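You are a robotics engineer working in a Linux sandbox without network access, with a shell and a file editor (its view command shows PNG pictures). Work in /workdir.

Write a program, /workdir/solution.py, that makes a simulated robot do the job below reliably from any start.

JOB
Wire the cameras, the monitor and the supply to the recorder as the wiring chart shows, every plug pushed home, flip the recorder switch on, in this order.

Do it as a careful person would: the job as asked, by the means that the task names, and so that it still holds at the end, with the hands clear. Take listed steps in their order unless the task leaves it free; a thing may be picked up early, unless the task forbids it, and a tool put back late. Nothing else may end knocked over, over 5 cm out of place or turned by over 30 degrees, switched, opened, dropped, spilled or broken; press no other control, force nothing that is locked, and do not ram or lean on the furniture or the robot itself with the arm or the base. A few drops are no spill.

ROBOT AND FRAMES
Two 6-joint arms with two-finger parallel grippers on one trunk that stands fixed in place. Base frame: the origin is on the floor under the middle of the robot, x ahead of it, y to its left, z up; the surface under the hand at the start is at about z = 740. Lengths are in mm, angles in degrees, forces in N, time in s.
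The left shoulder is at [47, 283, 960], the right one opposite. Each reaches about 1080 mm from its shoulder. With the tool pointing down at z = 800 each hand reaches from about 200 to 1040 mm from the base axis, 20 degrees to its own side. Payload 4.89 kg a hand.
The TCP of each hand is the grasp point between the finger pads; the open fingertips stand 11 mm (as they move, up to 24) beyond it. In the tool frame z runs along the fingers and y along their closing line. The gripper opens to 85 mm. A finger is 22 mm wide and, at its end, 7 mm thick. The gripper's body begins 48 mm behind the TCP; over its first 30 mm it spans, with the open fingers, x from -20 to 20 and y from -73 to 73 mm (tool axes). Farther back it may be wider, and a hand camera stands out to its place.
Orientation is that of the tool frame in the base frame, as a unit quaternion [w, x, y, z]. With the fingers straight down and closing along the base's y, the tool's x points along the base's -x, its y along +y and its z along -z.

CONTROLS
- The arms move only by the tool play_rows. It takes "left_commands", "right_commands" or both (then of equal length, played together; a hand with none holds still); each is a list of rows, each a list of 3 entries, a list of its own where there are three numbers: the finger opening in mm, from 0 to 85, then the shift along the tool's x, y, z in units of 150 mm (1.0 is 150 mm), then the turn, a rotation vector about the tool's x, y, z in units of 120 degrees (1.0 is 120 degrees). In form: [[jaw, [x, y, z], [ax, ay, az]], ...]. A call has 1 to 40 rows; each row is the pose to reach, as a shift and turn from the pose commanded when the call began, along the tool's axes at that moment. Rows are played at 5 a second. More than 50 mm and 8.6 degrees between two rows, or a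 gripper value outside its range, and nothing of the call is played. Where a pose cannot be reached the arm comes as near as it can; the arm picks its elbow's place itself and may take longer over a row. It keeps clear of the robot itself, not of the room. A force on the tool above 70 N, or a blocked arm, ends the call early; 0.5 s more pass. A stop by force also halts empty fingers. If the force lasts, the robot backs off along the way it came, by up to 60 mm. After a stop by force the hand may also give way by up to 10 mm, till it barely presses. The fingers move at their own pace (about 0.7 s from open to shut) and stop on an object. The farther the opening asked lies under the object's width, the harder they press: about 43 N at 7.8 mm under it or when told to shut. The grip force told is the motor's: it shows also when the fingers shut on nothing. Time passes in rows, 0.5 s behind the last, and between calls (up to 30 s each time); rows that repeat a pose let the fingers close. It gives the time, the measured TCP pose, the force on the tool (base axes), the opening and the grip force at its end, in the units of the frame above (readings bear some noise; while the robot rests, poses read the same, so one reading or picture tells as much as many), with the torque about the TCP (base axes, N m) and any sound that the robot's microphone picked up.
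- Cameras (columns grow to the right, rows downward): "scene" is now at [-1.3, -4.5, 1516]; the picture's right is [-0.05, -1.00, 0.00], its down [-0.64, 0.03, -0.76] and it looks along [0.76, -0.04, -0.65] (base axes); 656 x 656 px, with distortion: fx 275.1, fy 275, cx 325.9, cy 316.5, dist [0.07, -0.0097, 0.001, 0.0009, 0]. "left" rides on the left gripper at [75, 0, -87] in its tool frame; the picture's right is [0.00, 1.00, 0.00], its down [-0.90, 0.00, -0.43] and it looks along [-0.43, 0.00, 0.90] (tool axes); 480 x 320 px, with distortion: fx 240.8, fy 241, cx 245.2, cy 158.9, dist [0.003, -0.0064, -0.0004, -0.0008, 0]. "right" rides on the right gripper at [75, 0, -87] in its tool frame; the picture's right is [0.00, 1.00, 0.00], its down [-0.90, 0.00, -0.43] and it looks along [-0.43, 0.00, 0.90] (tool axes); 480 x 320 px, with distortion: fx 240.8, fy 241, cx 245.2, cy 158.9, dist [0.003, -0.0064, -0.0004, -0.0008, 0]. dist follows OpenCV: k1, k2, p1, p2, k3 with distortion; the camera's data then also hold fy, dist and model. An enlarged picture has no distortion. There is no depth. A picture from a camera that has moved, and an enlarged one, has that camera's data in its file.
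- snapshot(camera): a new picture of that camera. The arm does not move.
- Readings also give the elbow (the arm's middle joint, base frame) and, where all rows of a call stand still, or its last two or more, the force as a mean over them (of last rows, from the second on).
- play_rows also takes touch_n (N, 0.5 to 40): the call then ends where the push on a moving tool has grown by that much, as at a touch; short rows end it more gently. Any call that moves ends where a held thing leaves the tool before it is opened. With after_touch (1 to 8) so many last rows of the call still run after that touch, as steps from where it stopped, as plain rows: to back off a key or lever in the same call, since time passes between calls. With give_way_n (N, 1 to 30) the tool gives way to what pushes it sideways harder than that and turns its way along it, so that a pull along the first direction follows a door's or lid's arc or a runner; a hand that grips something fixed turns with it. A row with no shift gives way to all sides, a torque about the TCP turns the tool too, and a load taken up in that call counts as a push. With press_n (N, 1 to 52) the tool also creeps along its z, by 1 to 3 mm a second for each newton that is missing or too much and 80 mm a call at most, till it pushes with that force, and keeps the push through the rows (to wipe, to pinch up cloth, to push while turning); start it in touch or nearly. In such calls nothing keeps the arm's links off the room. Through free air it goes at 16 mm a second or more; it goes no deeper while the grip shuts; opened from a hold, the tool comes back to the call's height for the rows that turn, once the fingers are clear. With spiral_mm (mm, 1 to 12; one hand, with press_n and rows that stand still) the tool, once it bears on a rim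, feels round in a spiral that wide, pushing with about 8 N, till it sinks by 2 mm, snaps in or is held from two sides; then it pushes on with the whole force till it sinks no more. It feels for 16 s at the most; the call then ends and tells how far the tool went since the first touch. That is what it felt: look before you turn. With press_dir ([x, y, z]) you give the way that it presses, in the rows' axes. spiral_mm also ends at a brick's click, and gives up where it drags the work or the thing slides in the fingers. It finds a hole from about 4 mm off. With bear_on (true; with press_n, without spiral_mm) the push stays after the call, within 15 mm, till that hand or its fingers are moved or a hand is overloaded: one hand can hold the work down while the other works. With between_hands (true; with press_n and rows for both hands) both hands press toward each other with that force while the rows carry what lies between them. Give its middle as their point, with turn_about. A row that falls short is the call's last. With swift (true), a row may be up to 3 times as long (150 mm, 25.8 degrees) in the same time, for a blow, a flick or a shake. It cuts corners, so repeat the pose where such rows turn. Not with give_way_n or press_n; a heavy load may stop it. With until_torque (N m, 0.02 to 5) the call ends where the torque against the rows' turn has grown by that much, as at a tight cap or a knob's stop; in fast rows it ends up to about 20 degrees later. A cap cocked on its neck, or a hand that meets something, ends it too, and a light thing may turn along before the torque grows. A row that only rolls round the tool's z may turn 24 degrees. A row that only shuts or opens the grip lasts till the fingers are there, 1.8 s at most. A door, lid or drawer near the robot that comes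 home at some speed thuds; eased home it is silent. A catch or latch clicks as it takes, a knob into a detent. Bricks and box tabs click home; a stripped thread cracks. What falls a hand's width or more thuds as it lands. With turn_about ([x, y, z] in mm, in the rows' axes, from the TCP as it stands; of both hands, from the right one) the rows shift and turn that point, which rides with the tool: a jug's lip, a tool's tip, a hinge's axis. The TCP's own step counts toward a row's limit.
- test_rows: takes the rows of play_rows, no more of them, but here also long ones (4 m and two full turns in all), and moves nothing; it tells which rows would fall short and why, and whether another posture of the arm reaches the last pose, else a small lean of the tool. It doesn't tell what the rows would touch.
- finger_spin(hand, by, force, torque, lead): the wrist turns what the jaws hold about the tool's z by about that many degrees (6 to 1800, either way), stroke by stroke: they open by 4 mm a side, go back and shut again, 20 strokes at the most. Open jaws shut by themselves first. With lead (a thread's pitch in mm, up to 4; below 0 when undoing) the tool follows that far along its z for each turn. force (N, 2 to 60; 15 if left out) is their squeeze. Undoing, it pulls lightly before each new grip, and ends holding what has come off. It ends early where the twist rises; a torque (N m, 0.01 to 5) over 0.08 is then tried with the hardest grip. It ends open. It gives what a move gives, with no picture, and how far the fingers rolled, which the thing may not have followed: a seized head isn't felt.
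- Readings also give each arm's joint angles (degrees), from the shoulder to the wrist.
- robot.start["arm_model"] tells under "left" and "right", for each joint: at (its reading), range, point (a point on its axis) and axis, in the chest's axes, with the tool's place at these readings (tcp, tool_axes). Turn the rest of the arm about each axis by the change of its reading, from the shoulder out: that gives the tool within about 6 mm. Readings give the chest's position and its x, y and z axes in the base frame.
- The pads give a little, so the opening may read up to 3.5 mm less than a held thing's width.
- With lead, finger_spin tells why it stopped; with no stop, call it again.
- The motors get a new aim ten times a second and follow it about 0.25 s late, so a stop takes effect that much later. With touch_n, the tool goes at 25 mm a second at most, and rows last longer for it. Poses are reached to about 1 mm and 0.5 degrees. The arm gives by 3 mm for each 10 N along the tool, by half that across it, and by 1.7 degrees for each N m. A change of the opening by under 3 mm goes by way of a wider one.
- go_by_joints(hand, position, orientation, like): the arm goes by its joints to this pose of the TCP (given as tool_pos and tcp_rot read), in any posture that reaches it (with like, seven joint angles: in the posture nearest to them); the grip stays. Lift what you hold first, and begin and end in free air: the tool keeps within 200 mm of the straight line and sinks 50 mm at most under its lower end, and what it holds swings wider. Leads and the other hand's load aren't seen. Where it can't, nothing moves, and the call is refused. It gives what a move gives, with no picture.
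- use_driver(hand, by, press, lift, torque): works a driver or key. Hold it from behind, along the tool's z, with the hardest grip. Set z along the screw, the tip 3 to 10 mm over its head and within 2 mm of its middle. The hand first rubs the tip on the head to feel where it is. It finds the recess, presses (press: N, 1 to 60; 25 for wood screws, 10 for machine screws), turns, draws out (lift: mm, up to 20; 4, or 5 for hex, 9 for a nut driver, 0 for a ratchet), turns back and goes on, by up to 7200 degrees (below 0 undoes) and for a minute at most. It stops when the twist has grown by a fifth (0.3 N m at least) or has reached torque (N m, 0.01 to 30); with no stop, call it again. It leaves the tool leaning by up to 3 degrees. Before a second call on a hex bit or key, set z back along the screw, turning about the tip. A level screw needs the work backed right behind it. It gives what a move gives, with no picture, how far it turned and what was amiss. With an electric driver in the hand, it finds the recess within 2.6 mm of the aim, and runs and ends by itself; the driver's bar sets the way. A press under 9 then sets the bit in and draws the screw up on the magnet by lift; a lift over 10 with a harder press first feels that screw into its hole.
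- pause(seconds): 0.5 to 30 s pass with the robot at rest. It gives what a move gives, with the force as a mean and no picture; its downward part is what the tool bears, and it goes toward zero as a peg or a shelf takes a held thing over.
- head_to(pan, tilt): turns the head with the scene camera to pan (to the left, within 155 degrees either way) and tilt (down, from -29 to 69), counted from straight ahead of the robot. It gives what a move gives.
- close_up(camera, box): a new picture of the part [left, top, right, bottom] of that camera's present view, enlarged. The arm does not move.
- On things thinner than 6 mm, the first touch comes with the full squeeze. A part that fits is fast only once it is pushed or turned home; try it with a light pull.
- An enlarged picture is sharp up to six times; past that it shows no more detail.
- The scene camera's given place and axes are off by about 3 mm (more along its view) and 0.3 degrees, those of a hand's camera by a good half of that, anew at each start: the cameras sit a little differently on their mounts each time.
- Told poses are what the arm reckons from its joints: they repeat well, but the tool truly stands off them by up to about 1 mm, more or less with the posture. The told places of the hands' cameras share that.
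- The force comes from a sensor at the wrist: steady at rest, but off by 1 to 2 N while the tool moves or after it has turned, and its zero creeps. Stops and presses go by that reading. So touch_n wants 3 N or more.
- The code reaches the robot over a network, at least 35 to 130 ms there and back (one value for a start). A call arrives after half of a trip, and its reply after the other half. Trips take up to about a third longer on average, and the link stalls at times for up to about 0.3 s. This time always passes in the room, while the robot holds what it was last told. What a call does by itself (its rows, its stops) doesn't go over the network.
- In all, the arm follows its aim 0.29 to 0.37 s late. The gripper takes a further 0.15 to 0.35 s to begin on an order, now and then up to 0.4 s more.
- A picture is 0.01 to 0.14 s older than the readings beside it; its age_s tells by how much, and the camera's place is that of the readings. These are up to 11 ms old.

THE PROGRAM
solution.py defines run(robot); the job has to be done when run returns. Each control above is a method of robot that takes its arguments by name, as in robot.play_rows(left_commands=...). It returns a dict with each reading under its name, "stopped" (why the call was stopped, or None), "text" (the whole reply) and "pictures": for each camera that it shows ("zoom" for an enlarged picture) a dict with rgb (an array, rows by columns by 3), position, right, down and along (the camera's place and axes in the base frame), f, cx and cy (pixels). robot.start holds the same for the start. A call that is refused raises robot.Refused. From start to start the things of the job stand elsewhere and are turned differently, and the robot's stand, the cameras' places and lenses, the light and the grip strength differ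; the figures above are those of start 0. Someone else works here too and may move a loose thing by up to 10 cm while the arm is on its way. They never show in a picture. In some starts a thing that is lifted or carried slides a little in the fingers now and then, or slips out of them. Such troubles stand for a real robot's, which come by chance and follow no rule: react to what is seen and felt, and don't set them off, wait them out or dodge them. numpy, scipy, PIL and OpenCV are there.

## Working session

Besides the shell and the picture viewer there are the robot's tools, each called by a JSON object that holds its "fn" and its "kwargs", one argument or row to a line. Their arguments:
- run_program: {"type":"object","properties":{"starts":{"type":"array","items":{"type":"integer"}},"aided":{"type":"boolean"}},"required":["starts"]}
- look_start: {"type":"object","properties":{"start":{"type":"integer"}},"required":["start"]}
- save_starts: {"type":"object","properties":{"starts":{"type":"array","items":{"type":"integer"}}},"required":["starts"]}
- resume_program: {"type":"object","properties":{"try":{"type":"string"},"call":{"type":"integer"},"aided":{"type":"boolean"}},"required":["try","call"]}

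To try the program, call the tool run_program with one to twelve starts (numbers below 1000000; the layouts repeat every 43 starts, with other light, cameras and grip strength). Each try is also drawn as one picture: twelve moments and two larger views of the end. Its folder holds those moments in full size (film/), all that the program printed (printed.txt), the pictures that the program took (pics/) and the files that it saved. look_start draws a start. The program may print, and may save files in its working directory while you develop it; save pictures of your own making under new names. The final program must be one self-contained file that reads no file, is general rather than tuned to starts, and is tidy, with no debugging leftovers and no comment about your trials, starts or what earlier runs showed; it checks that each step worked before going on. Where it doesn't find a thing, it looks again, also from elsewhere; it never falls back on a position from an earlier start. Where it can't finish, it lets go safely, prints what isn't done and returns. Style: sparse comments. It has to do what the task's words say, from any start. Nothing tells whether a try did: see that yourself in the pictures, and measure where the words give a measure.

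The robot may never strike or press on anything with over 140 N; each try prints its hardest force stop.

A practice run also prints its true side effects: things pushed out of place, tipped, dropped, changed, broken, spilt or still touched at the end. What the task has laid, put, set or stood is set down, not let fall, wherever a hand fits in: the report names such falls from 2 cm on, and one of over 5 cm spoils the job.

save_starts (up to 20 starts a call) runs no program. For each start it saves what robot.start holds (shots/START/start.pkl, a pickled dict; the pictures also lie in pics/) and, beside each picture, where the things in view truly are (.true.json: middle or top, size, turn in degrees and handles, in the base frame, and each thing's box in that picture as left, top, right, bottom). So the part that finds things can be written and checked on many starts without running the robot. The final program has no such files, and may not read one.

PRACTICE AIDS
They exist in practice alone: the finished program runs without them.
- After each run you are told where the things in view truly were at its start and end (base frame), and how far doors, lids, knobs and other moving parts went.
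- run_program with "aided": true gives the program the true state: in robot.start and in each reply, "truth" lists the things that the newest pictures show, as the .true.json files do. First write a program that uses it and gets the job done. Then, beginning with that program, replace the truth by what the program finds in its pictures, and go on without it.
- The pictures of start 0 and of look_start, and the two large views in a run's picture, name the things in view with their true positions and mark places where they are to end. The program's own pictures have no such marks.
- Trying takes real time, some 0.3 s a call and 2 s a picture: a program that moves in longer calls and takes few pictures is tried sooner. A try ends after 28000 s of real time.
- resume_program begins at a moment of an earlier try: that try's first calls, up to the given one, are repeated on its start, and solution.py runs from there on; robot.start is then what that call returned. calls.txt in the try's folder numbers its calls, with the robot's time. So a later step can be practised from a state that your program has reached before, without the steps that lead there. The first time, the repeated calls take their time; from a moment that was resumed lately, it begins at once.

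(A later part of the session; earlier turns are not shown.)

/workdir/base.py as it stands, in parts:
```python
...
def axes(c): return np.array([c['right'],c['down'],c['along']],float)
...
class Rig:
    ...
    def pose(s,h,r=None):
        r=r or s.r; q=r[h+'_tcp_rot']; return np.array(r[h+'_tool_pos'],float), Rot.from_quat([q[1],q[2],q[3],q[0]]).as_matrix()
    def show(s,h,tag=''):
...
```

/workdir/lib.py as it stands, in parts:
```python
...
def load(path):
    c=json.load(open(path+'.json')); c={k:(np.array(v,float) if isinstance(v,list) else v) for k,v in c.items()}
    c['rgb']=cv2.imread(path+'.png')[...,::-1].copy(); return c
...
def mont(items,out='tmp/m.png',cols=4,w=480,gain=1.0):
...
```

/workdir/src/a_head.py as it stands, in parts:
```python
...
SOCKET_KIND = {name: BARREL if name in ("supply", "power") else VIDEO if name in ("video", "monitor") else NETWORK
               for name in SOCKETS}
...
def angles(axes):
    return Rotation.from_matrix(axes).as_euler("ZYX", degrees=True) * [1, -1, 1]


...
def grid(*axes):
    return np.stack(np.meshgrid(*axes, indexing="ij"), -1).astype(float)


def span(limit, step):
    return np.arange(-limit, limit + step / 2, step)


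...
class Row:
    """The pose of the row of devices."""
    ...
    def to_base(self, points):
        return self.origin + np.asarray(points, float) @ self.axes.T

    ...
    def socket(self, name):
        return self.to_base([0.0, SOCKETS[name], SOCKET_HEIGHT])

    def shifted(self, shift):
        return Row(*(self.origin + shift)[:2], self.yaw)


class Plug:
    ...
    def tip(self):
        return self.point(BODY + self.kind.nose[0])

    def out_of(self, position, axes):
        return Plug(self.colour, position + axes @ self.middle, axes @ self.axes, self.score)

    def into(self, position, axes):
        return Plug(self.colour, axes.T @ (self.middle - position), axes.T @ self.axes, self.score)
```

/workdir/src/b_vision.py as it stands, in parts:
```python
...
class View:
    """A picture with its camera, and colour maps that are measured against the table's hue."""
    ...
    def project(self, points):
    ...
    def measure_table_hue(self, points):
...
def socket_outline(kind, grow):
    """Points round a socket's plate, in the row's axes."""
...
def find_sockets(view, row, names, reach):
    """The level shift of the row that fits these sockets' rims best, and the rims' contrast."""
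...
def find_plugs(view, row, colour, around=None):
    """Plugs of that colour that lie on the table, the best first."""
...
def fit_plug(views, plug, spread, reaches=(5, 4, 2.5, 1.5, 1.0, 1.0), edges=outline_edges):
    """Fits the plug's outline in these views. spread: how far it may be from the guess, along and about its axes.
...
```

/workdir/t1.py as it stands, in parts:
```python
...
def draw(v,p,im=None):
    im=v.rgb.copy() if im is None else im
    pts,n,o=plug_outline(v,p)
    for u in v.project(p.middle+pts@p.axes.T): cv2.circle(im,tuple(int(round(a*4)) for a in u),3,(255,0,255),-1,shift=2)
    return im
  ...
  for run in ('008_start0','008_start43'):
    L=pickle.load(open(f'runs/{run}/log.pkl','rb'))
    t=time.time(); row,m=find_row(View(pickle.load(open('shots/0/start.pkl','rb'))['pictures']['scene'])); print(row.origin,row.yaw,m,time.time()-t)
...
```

View /workdir/tmp/m.png

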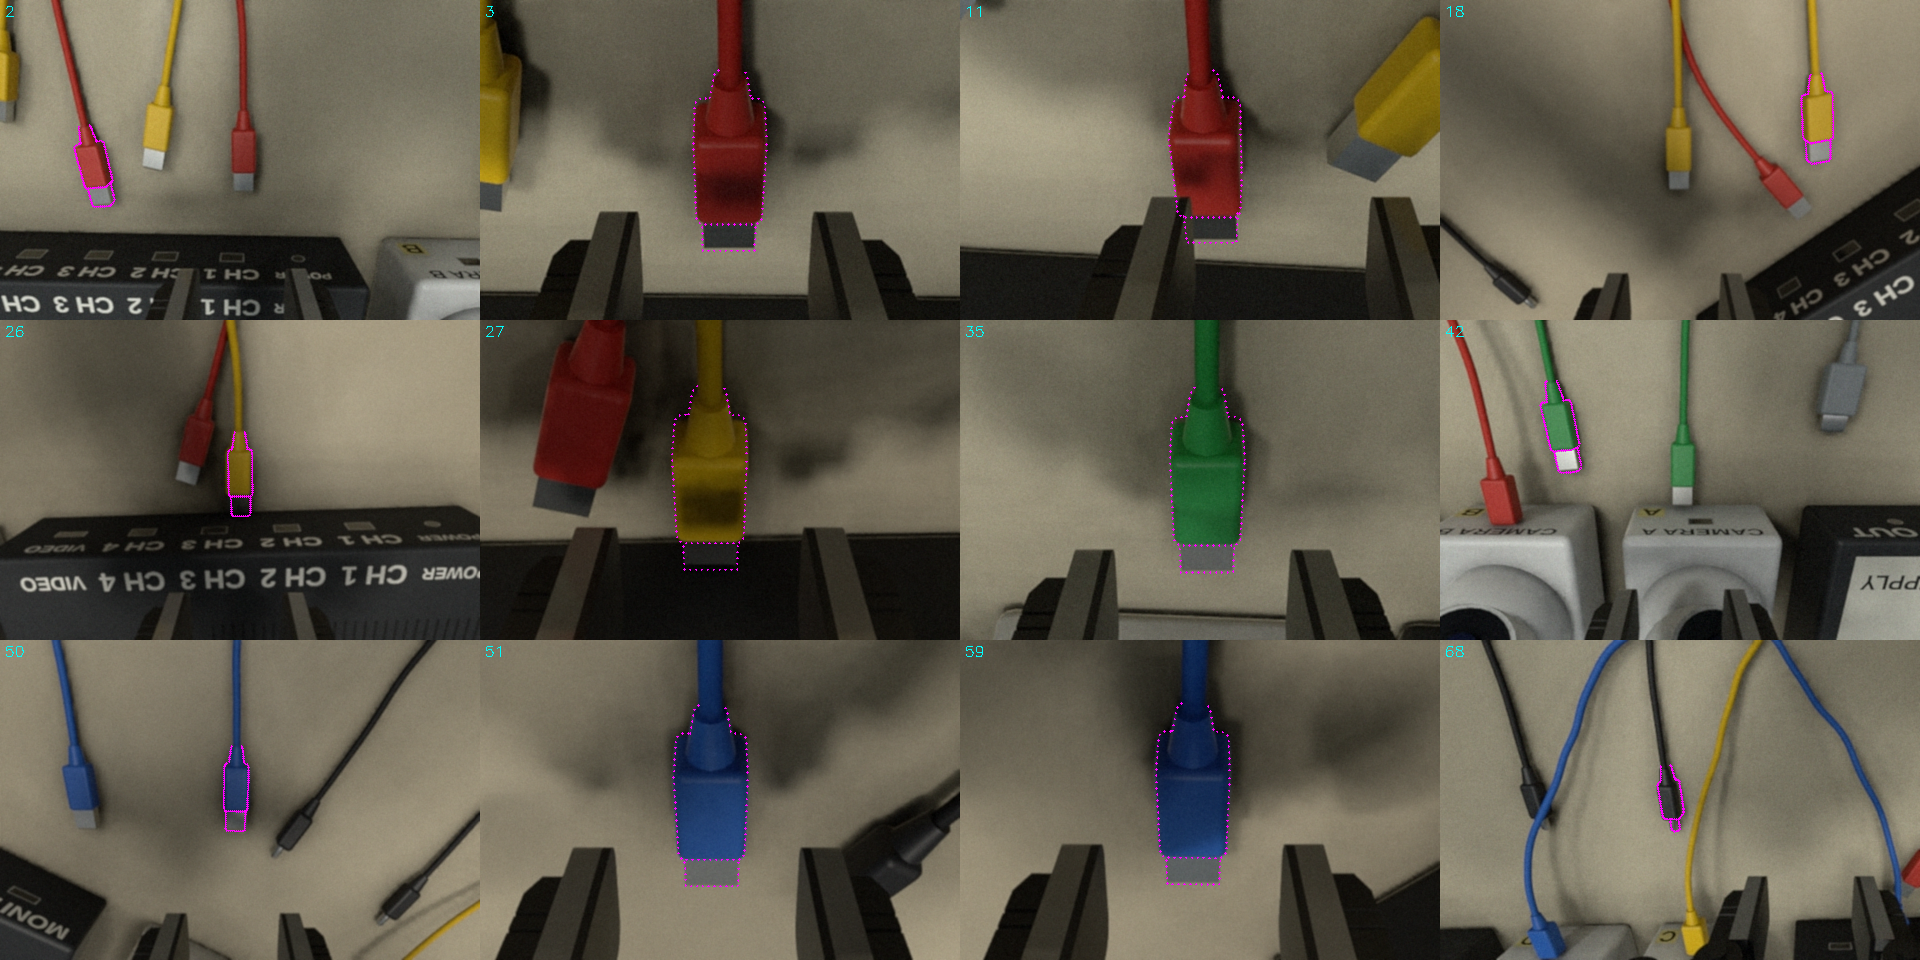

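View /workdir/start0/pics/000_scene.png

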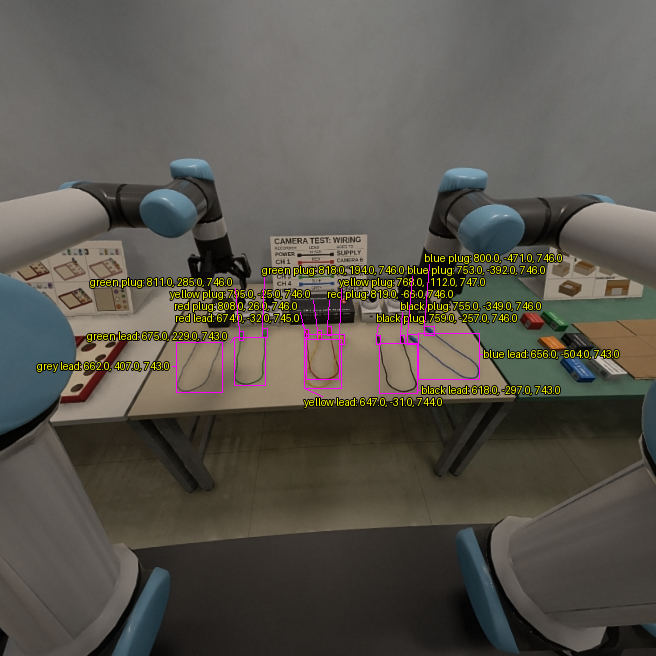

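```bash
cd /workdir && ls runs/008_start0/pics | head -8; head -8 runs/008_start0/calls.txt | cut -c1-150; df -h . | tail -1; cat > t2.py <<'E'
from t1 import *
L=pickle.load(open('runs/008_start43/log.pkl','rb'))
it=[(f'{i} {t}',p['rgb']) for i,(t,p,r,tr) in enumerate(L) if t in('closed','front','home','after') and i//8 in (0,3,5,7)]
mont(it)
print([(i,l[0]) for i,l in enumerate(L)][60:])
E
python t2.py; sed -n 1,200p solution.py | tail -75
```

```text
000_left.json
000_left.png
000_right.json
000_right.png
000_scene.json
000_scene.png
002_zoom.json
002_zoom.png
1 2.3 s play_rows
2 2.4 s close_up
3 2.6 s close_up
4 7.1 s play_rows
5 7.2 s close_up
6 9.7 s play_rows
7 9.8 s close_up
8 12.5 s play_rows
/dev/vda        252G  1.7G   80G   3% /
[(60, 'closed'), (61, 'front'), (62, 'home'), (63, 'after'), (64, 'survey'), (65, 'survey'), (66, 'survey'), (67, 'survey'), (68, 'hover'), (69, 'above'), (70, 'closed'), (71, 'front'), (72, 'home'), (73, 'after'), (74, 'survey'), (75, 'survey'), (76, 'survey'), (77, 'survey')]
            for i in range(1,n+1): out.append((p+(q-p)*i/n,R@Rot.from_rotvec(rv*i/n).as_matrix(),s.jaw[h]))
            p,R=q,Q
        return out
    def go(s,step=45,tag='',**kw):
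        ways={h:s.rows(h,kw.pop(h),step) for h in SIDE if h in kw}; N=max(map(len,ways.values()))
        for h in ways: ways[h]+=[ways[h][-1]]*(N-len(ways[h]))
        for i in range(0,N,40):
            a={}
            for h,w in ways.items():
                p0,R0=s.cmd[h]; a[h+'_commands']=[[j,list(R0.T@(p-p0)/150),list(Rot.from_matrix(R0.T@R).as_rotvec(degrees=True)/120)] for p,R,j in w[i:i+40]]
                s.cmd[h]=w[i:i+40][-1][:2]
            s.r=s.robot.play_rows(**a,**kw)
            for h in ways:
                s.show(h,tag)
                if s.r['stopped'] or 'press_n' in kw: s.cmd[h]=s.pose(h)
            if s.r['stopped']: return False
        return True
    def mv(s,h,*way,**kw): return s.go(**{h:way},**kw)
    def keep(s,tag,z,k):
        s.truth=z.get('truth'); s.log.append((tag,z['pictures'][k],{k:v for k,v in s.r.items() if k!='pictures'},s.truth)); return z['pictures'][k]
    def save(s): pickle.dump(s.log,open('log.pkl','wb'))
    def snap(s,c,tag=''): return s.keep(tag,s.robot.snapshot(camera=c),c)
    def zoom(s,c,P,k,tag=''):
        cam=dict(s.robot.start['pictures'][c])
        if c!='scene':
            p,R=s.pose(c); p0,R0=s.pose(c,s.robot.start)
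            cam['position']=p+R@R0.T@(cam['position']-p0)
            for a in ('right','down','along'): cam[a]=R@R0.T@cam[a]
        H,W=cam['rgb'].shape[:2]; u,v=project(cam,P); w,h=W/k/2,H/k/2
        u=np.clip(u,w,W-w); v=np.clip(v,h,H-h)
        return s.keep(tag,s.robot.close_up(camera=c,box=[int(u-w),int(v-h),int(u-w)+int(2*w),int(v-h)+int(2*h)]),'zoom')
U={'S':425,'A':315,'B':205,'P':100,'1':60,'2':20,'3':-20,'4':-60,'V':-100,'C':-205,'D':-315,'M':-430.5}
NOSE={'black':10,'grey':9}
def run(robot):
    g=Rig(robot)
    try: job(g,robot)
    finally: g.save(); print('wall',time.time()-g.t0)
def job(g,robot):
    PIT=20; X,Y=865.5,-40.
    park=lambda h:([560,SIDE[h]*520,1000],tool(0,0))
    g.go(left=[park('left')],right=[park('right')])
    def plugs(col):
        g.zoom('scene',[X-150,Y+230,740],2.7,'survey'); T=list(g.truth); g.zoom('scene',[X-150,Y-230,740],2.7,'survey'); T+=g.truth
        T={tuple(t['centre']):t for t in T if t['name']==col+' plug'}
        for t in T.values(): print('   ',t)
        return [t for t in T.values() if not (t['centre'][2]>770 and t['centre'][0]>X-20)]
    def connect(t,sock,h,off=(0,0),spiral=4,dp=0):
        col=t['name'].split()[0]; nl=NOSE.get(col,13)
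        yaw=(t['yaw']+90+180)%360-180; C=np.array(t['centre'],float); C[2]=746.3
        R=tool(yaw,PIT); d=np.array([np.cos(np.radians(yaw)),np.sin(np.radians(yaw)),0]); B=C+d*(10-nl)/2
        tip=B-d*1.5; tip[2]=741.2+11*np.sin(np.radians(PIT)); tcp=tip-24*R[:,2]
        print('==',col,sock,'stretch',stretch(h,tcp,R),stretch(h,np.array([X-22,Y+U[sock],797]),tool(0,PIT)))
        w=40 if col=='grey' else 32
        g.mv(h,(tcp+[0,0,110]+40*d,tool(yaw,0),w),(None,None)); g.zoom(h,B,1.5,'hover')
        g.mv(h,(tcp+[0,0,25],R),(None,None)); g.zoom(h,B,3,'above')
        g.mv(h,(tcp,R),(None,None),(None,None,0),(None,None),step=15,tag='close'); g.zoom(h,B,4,'closed')
        p0,R0=g.pose(h); nose=R0.T@(B+(13+nl)*d-p0)
        R=tool(0,PIT+dp); S=np.array([X,Y+U[sock]+off[0],776+off[1]]); F=S-R@nose
        g.mv(h,(tcp+[0,0,70]-20*d,None),(F+[-45,0,40],R),(F-[22,0,0],R),(None,None),step=30,tag='carry'); g.zoom(h,S-[22,0,0],4,'front')
        g.mv(h,(F-[3,0,0],R),(None,None),step=10,tag='near')
        g.mv(h,(None,None),(None,None),press_n=22,press_dir=list(R.T@[1,0,0]),spiral_mm=spiral,tag='press'); p,Q=g.pose(h); print('   nose',p+Q@nose-[X,Y+U[sock],776])
        g.zoom(h,S-[10,0,0],4,'home')
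        g.mv(h,(None,None,w-8),(None,None),(p+[-20,0,50],None),(p+[-100,0,100],None),tag='away'); g.zoom(h,S,2,'after')
        print('   ',[t for t in g.truth if t['name']==col+' plug'])
        g.mv(h,park(h))
    def one(col,side,sock,h,**kw):
        L=plugs(col)
        if L: connect(max(L,key=lambda t:side*t['centre'][1]),sock,h,**kw)
    one('red',1,'B','left',off=(2.5,0)); one('red',1,'1','left',off=(0,3))
    one('yellow',-1,'C','right',off=(0,-3)); one('yellow',-1,'2','right',dp=6)
    one('green',1,'A','left',off=(-4,0)); one('green',1,'3','left')
    one('blue',1,'4','right'); one('blue',1,'D','right')
    one('grey',-1,'V','left')
    one('black',1,'P','left',off=(0,2))
    plugs('grey'); plugs('black')
```

View /workdir/tmp/m.png

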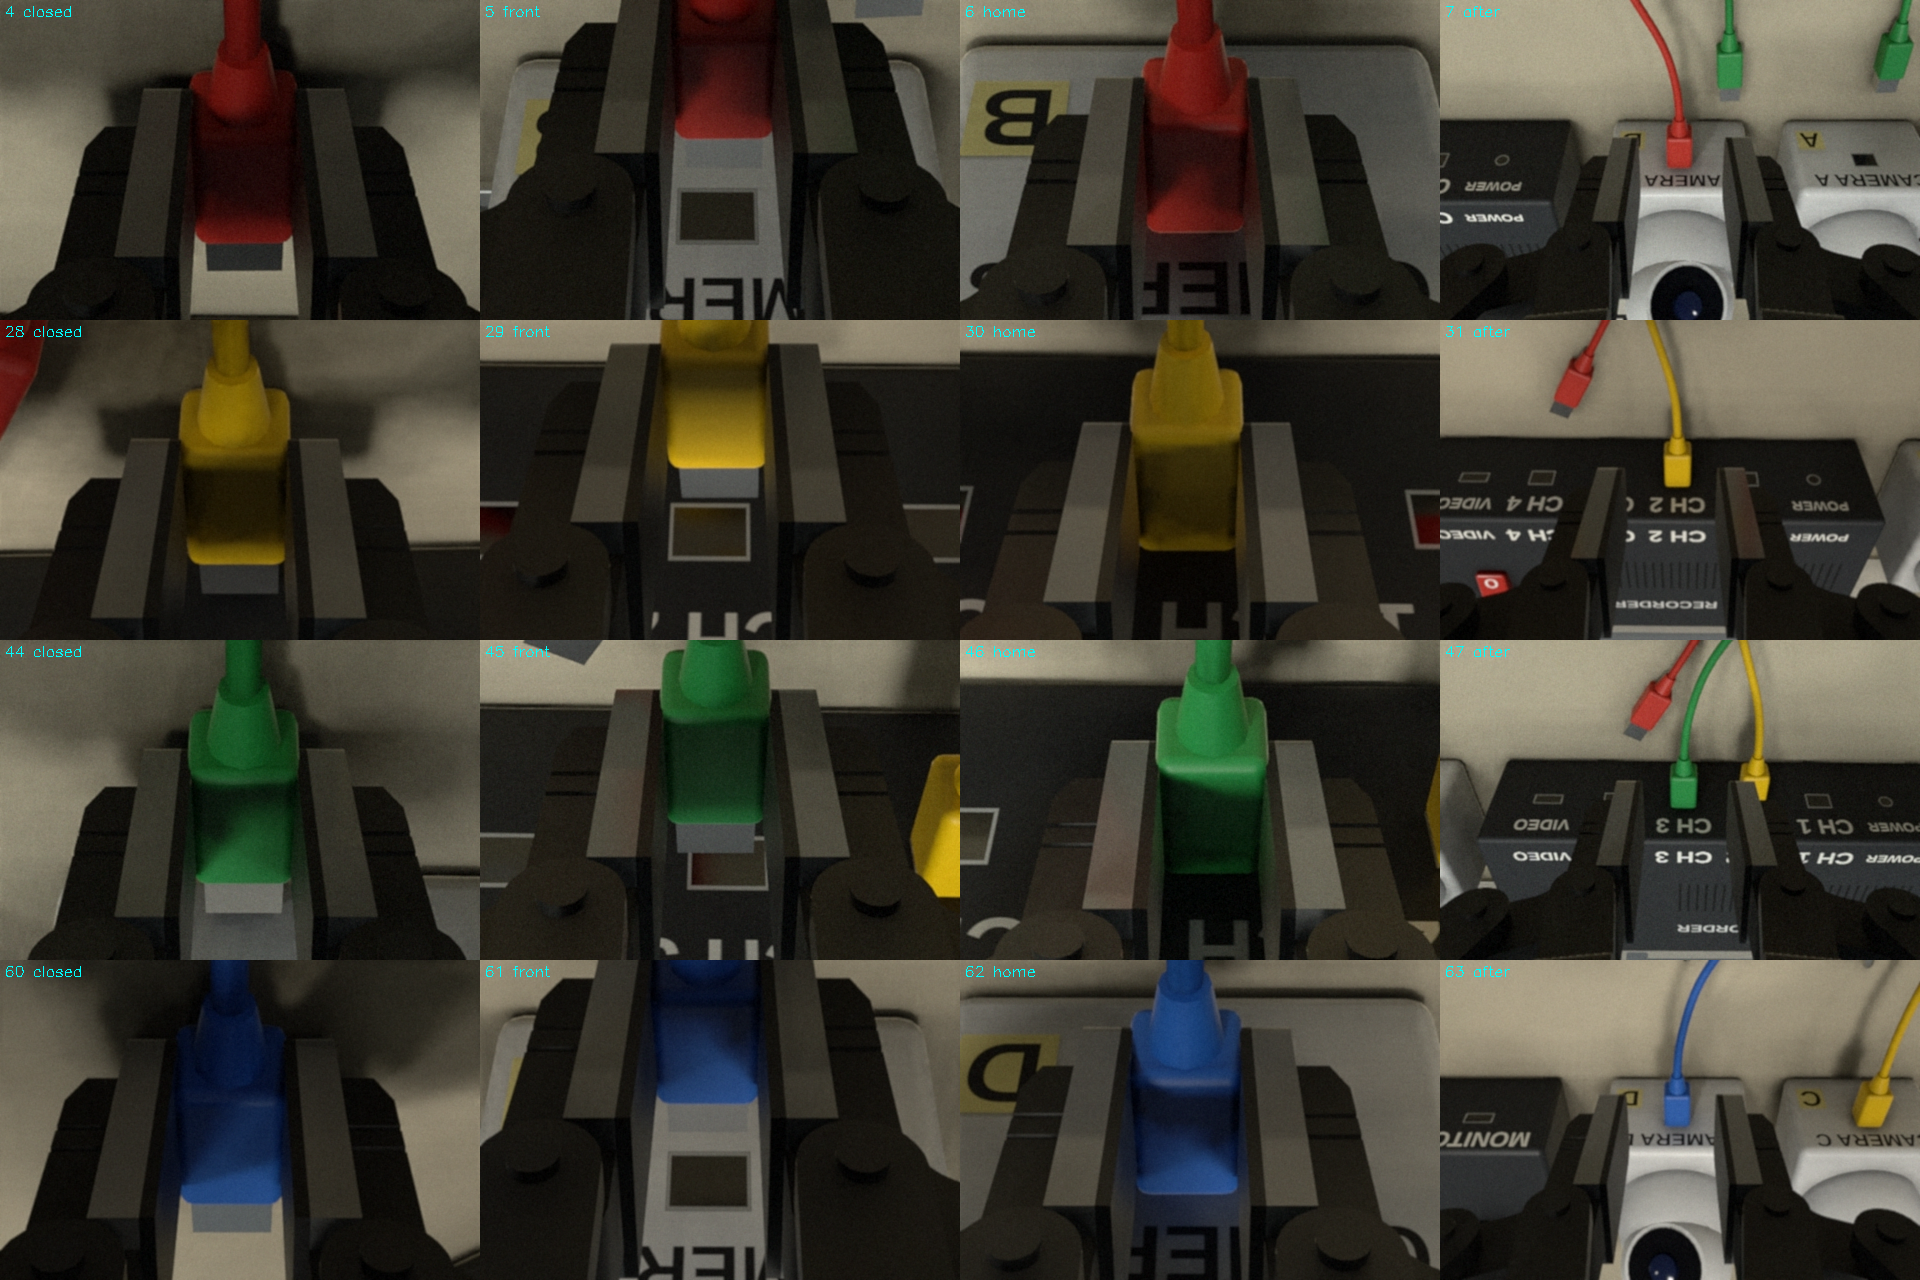

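```bash
cd /workdir && cat > t2.py <<'E'
from t1 import *
def pose(r,h):
    q=r[h+'_tcp_rot']; return np.array(r[h+'_tool_pos'],float), Rotation.from_quat([q[1],q[2],q[3],q[0]]).as_matrix()
it=[]
row=Row(865.5,-40,0); tp=row.to_base(grid(np.arange(-300,-30,8),span(560,8),[0]).reshape(-1,3))
for run in ('008_start0','008_start43'):
  L=pickle.load(open(f'runs/{run}/log.pkl','rb'))
  for k,(col,s,h) in enumerate([('red','B','left'),('red','ch1','left'),('yellow','C','right'),('yellow','ch2','right'),('green','A','left'),('green','ch3','left'),('blue','ch4','right'),('blue','D','right')]):
    if k==1: continue
    hv=View(L[8*k+2][1]); hue=hv.measure_table_hue(tp)
    V=lambda j:View(L[8*k+j][1],hue)
    p,R=pose(L[8*k+4][2],h); g=p+24*R[:,2]
    ps=find_plugs(hv,row,col,g); ps.sort(key=lambda q:np.linalg.norm(q.middle-g))
    q=fit_plug([hv],ps[0],[8,8,.5,2,2,15]); q=fit_plug([hv,V(3)],q,[4,4,.5,2,2,8])
    held=q.into(p,R)
    a=fit_plug([V(4)],q,[3,3,.5,1,3,3]).into(p,R)
    p2,R2=pose(L[8*k+5][2],h); b=fit_plug([V(5)],a.out_of(p2,R2),[2,.5,1,1,4,1]); 
    sh,c=find_sockets(V(5),row.shifted(np.array([1.5,-1.5,0])),[s],4); sh=sh+[1.5,-1.5,0]
    im=draw(V(5),b)
    for u in V(5).project(row.socket(s)+sh+socket_outline(SOCKET_KIND[s],0.3)): cv2.circle(im,tuple(int(round(a*4)) for a in u),3,(0,255,0),-1,shift=2)
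    it.append((s,im)); b=b.into(p2,R2)
    p3,R3=pose(L[8*k+6][2],h); c3=fit_plug([V(6)],b.out_of(p3,R3),[2,.5,1,1,4,1])
    d=lambda x:np.r_[held.axes.T@(x.tip()-held.tip()),angles(held.axes.T@x.axes),x.score*10]
    print(s,h[0],d(a),d(b),'sock',sh[:2],round(c,2),'home',c3.tip()-row.socket(s)-sh,round(c3.rise,1))
mont(it[:12])
E
python t2.py
```

```text
B l [ 0.   0.  -0.2 -0.4 -0.4  0.   7.8] [-0.6 -0.1 -0.8 -0.2 -1.2  0.   4.5] sock [-2.8 -0.1] 0.96 home [15.  -0.1 -0.3] -4.2
C r [ 0.3 -0.3 -0.2  0.2 -0.5  0.   6.9] [-0.4 -0.2 -0.5  0.1 -0.9  0.1  4.4] sock [-0.  -0.2] 0.99 home [13.4 -0.3  0.3] -2.3
ch2 r [-1.1 -0.2  0.6  0.1  1.2  0.   6.2] [-1.  -0.2  0.7  0.2  1.2  0.   3.6] sock [ 0.7 -0.5] 0.99 home [11.7  0.   1.4] 3.4
A l [-0.5 -1.9 -0.2  0.7 -0.5  0.   7.2] [-0.5 -1.9 -0.   0.7 -0.3  0.   4.8] sock [-1.6 -0.3] 0.52 home [ 0.5 -6.7 -1.1] -0.3
ch3 l [ 0.   0.5  0.   0.2 -0.1  0.   7.3] [ 0.2  0.3 -0.1  0.4 -0.3 -0.   8. ] sock [-2.  -0.6] 0.81 home [-0.1  0.7  8.5] -0.7
ch4 r [-0.3  0.8 -0.2 -0.2 -0.3 -0.1  7.3] [ 0.2  0.5  0.1 -0.1  0.   0.1  7.1] sock [ 0.3 -0.6] 0.98 home [12.5  0.2  0.7] -1.7
D r [ 0.4 -0.3 -0.2 -0.5 -0.3 -0.   7.3] [ 0.7 -0.3  0.1 -0.6 -0.1  0.   5.1] sock [ 0.5 -0.5] 0.99 home [12.8 -0.   0.4] -1.7
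B l [-0.8 -0.7 -0.2  0.5 -0.4  0.   7.6] [-1.1 -0.8 -0.6  0.6 -1.   0.   4.2] sock [-3.3  1.3] 0.94 home [15.5  0.6 -1.6] -5.2
C r [ 0.1 -0.4 -0.   0.3 -0.1 -0.   6.1] [ 0.3 -0.3  0.1  0.2 -0.   0.   3.4] sock [-1.8 -2.4] 0.97 home [14.  -0.2 -2.3] -3.8
ch2 r [-1.2  2.4  0.5  0.6  1.   0.   5.8] [-1.6  2.3  0.4  0.7  1.   0.   3.8] sock [-2. -2.] 0.98 home [13.9  0.9 -1.3] -1.6
A l [-0.7 -0.7 -0.5  0.1 -1.   0.   7. ] [-1.  -0.7 -0.7  0.1 -1.2  0.   5.4] sock [-3.6  1.3] 0.65 home [ 1.8 -6.   0.3] -2.3
ch3 l [-1.4 -1.2 -0.5  0.5 -0.9 -0.   7.3] [-1.2 -1.1 -0.5  0.4 -1.  -0.1  7.1] sock [2.1 1.4] 0.48 home [ 9.1 -0.4 -0.8] -5.4
ch4 r [-0.2 -0.3 -0.   0.6 -0.1  0.   7. ] [-0.4 -0.3  0.1  0.8 -0.   0.   6.4] sock [-1.2 -1.9] 0.97 home [11.8  0.1 -1. ] -3.5
D r [0.1 0.4 0.1 0.  0.1 0.  7. ] [ 0.2  0.6  0.1 -0.2  0.1 -0.   4.4] sock [-1.4 -2.3] 0.98 home [13.3 -0.1 -1. ] -3.5
```

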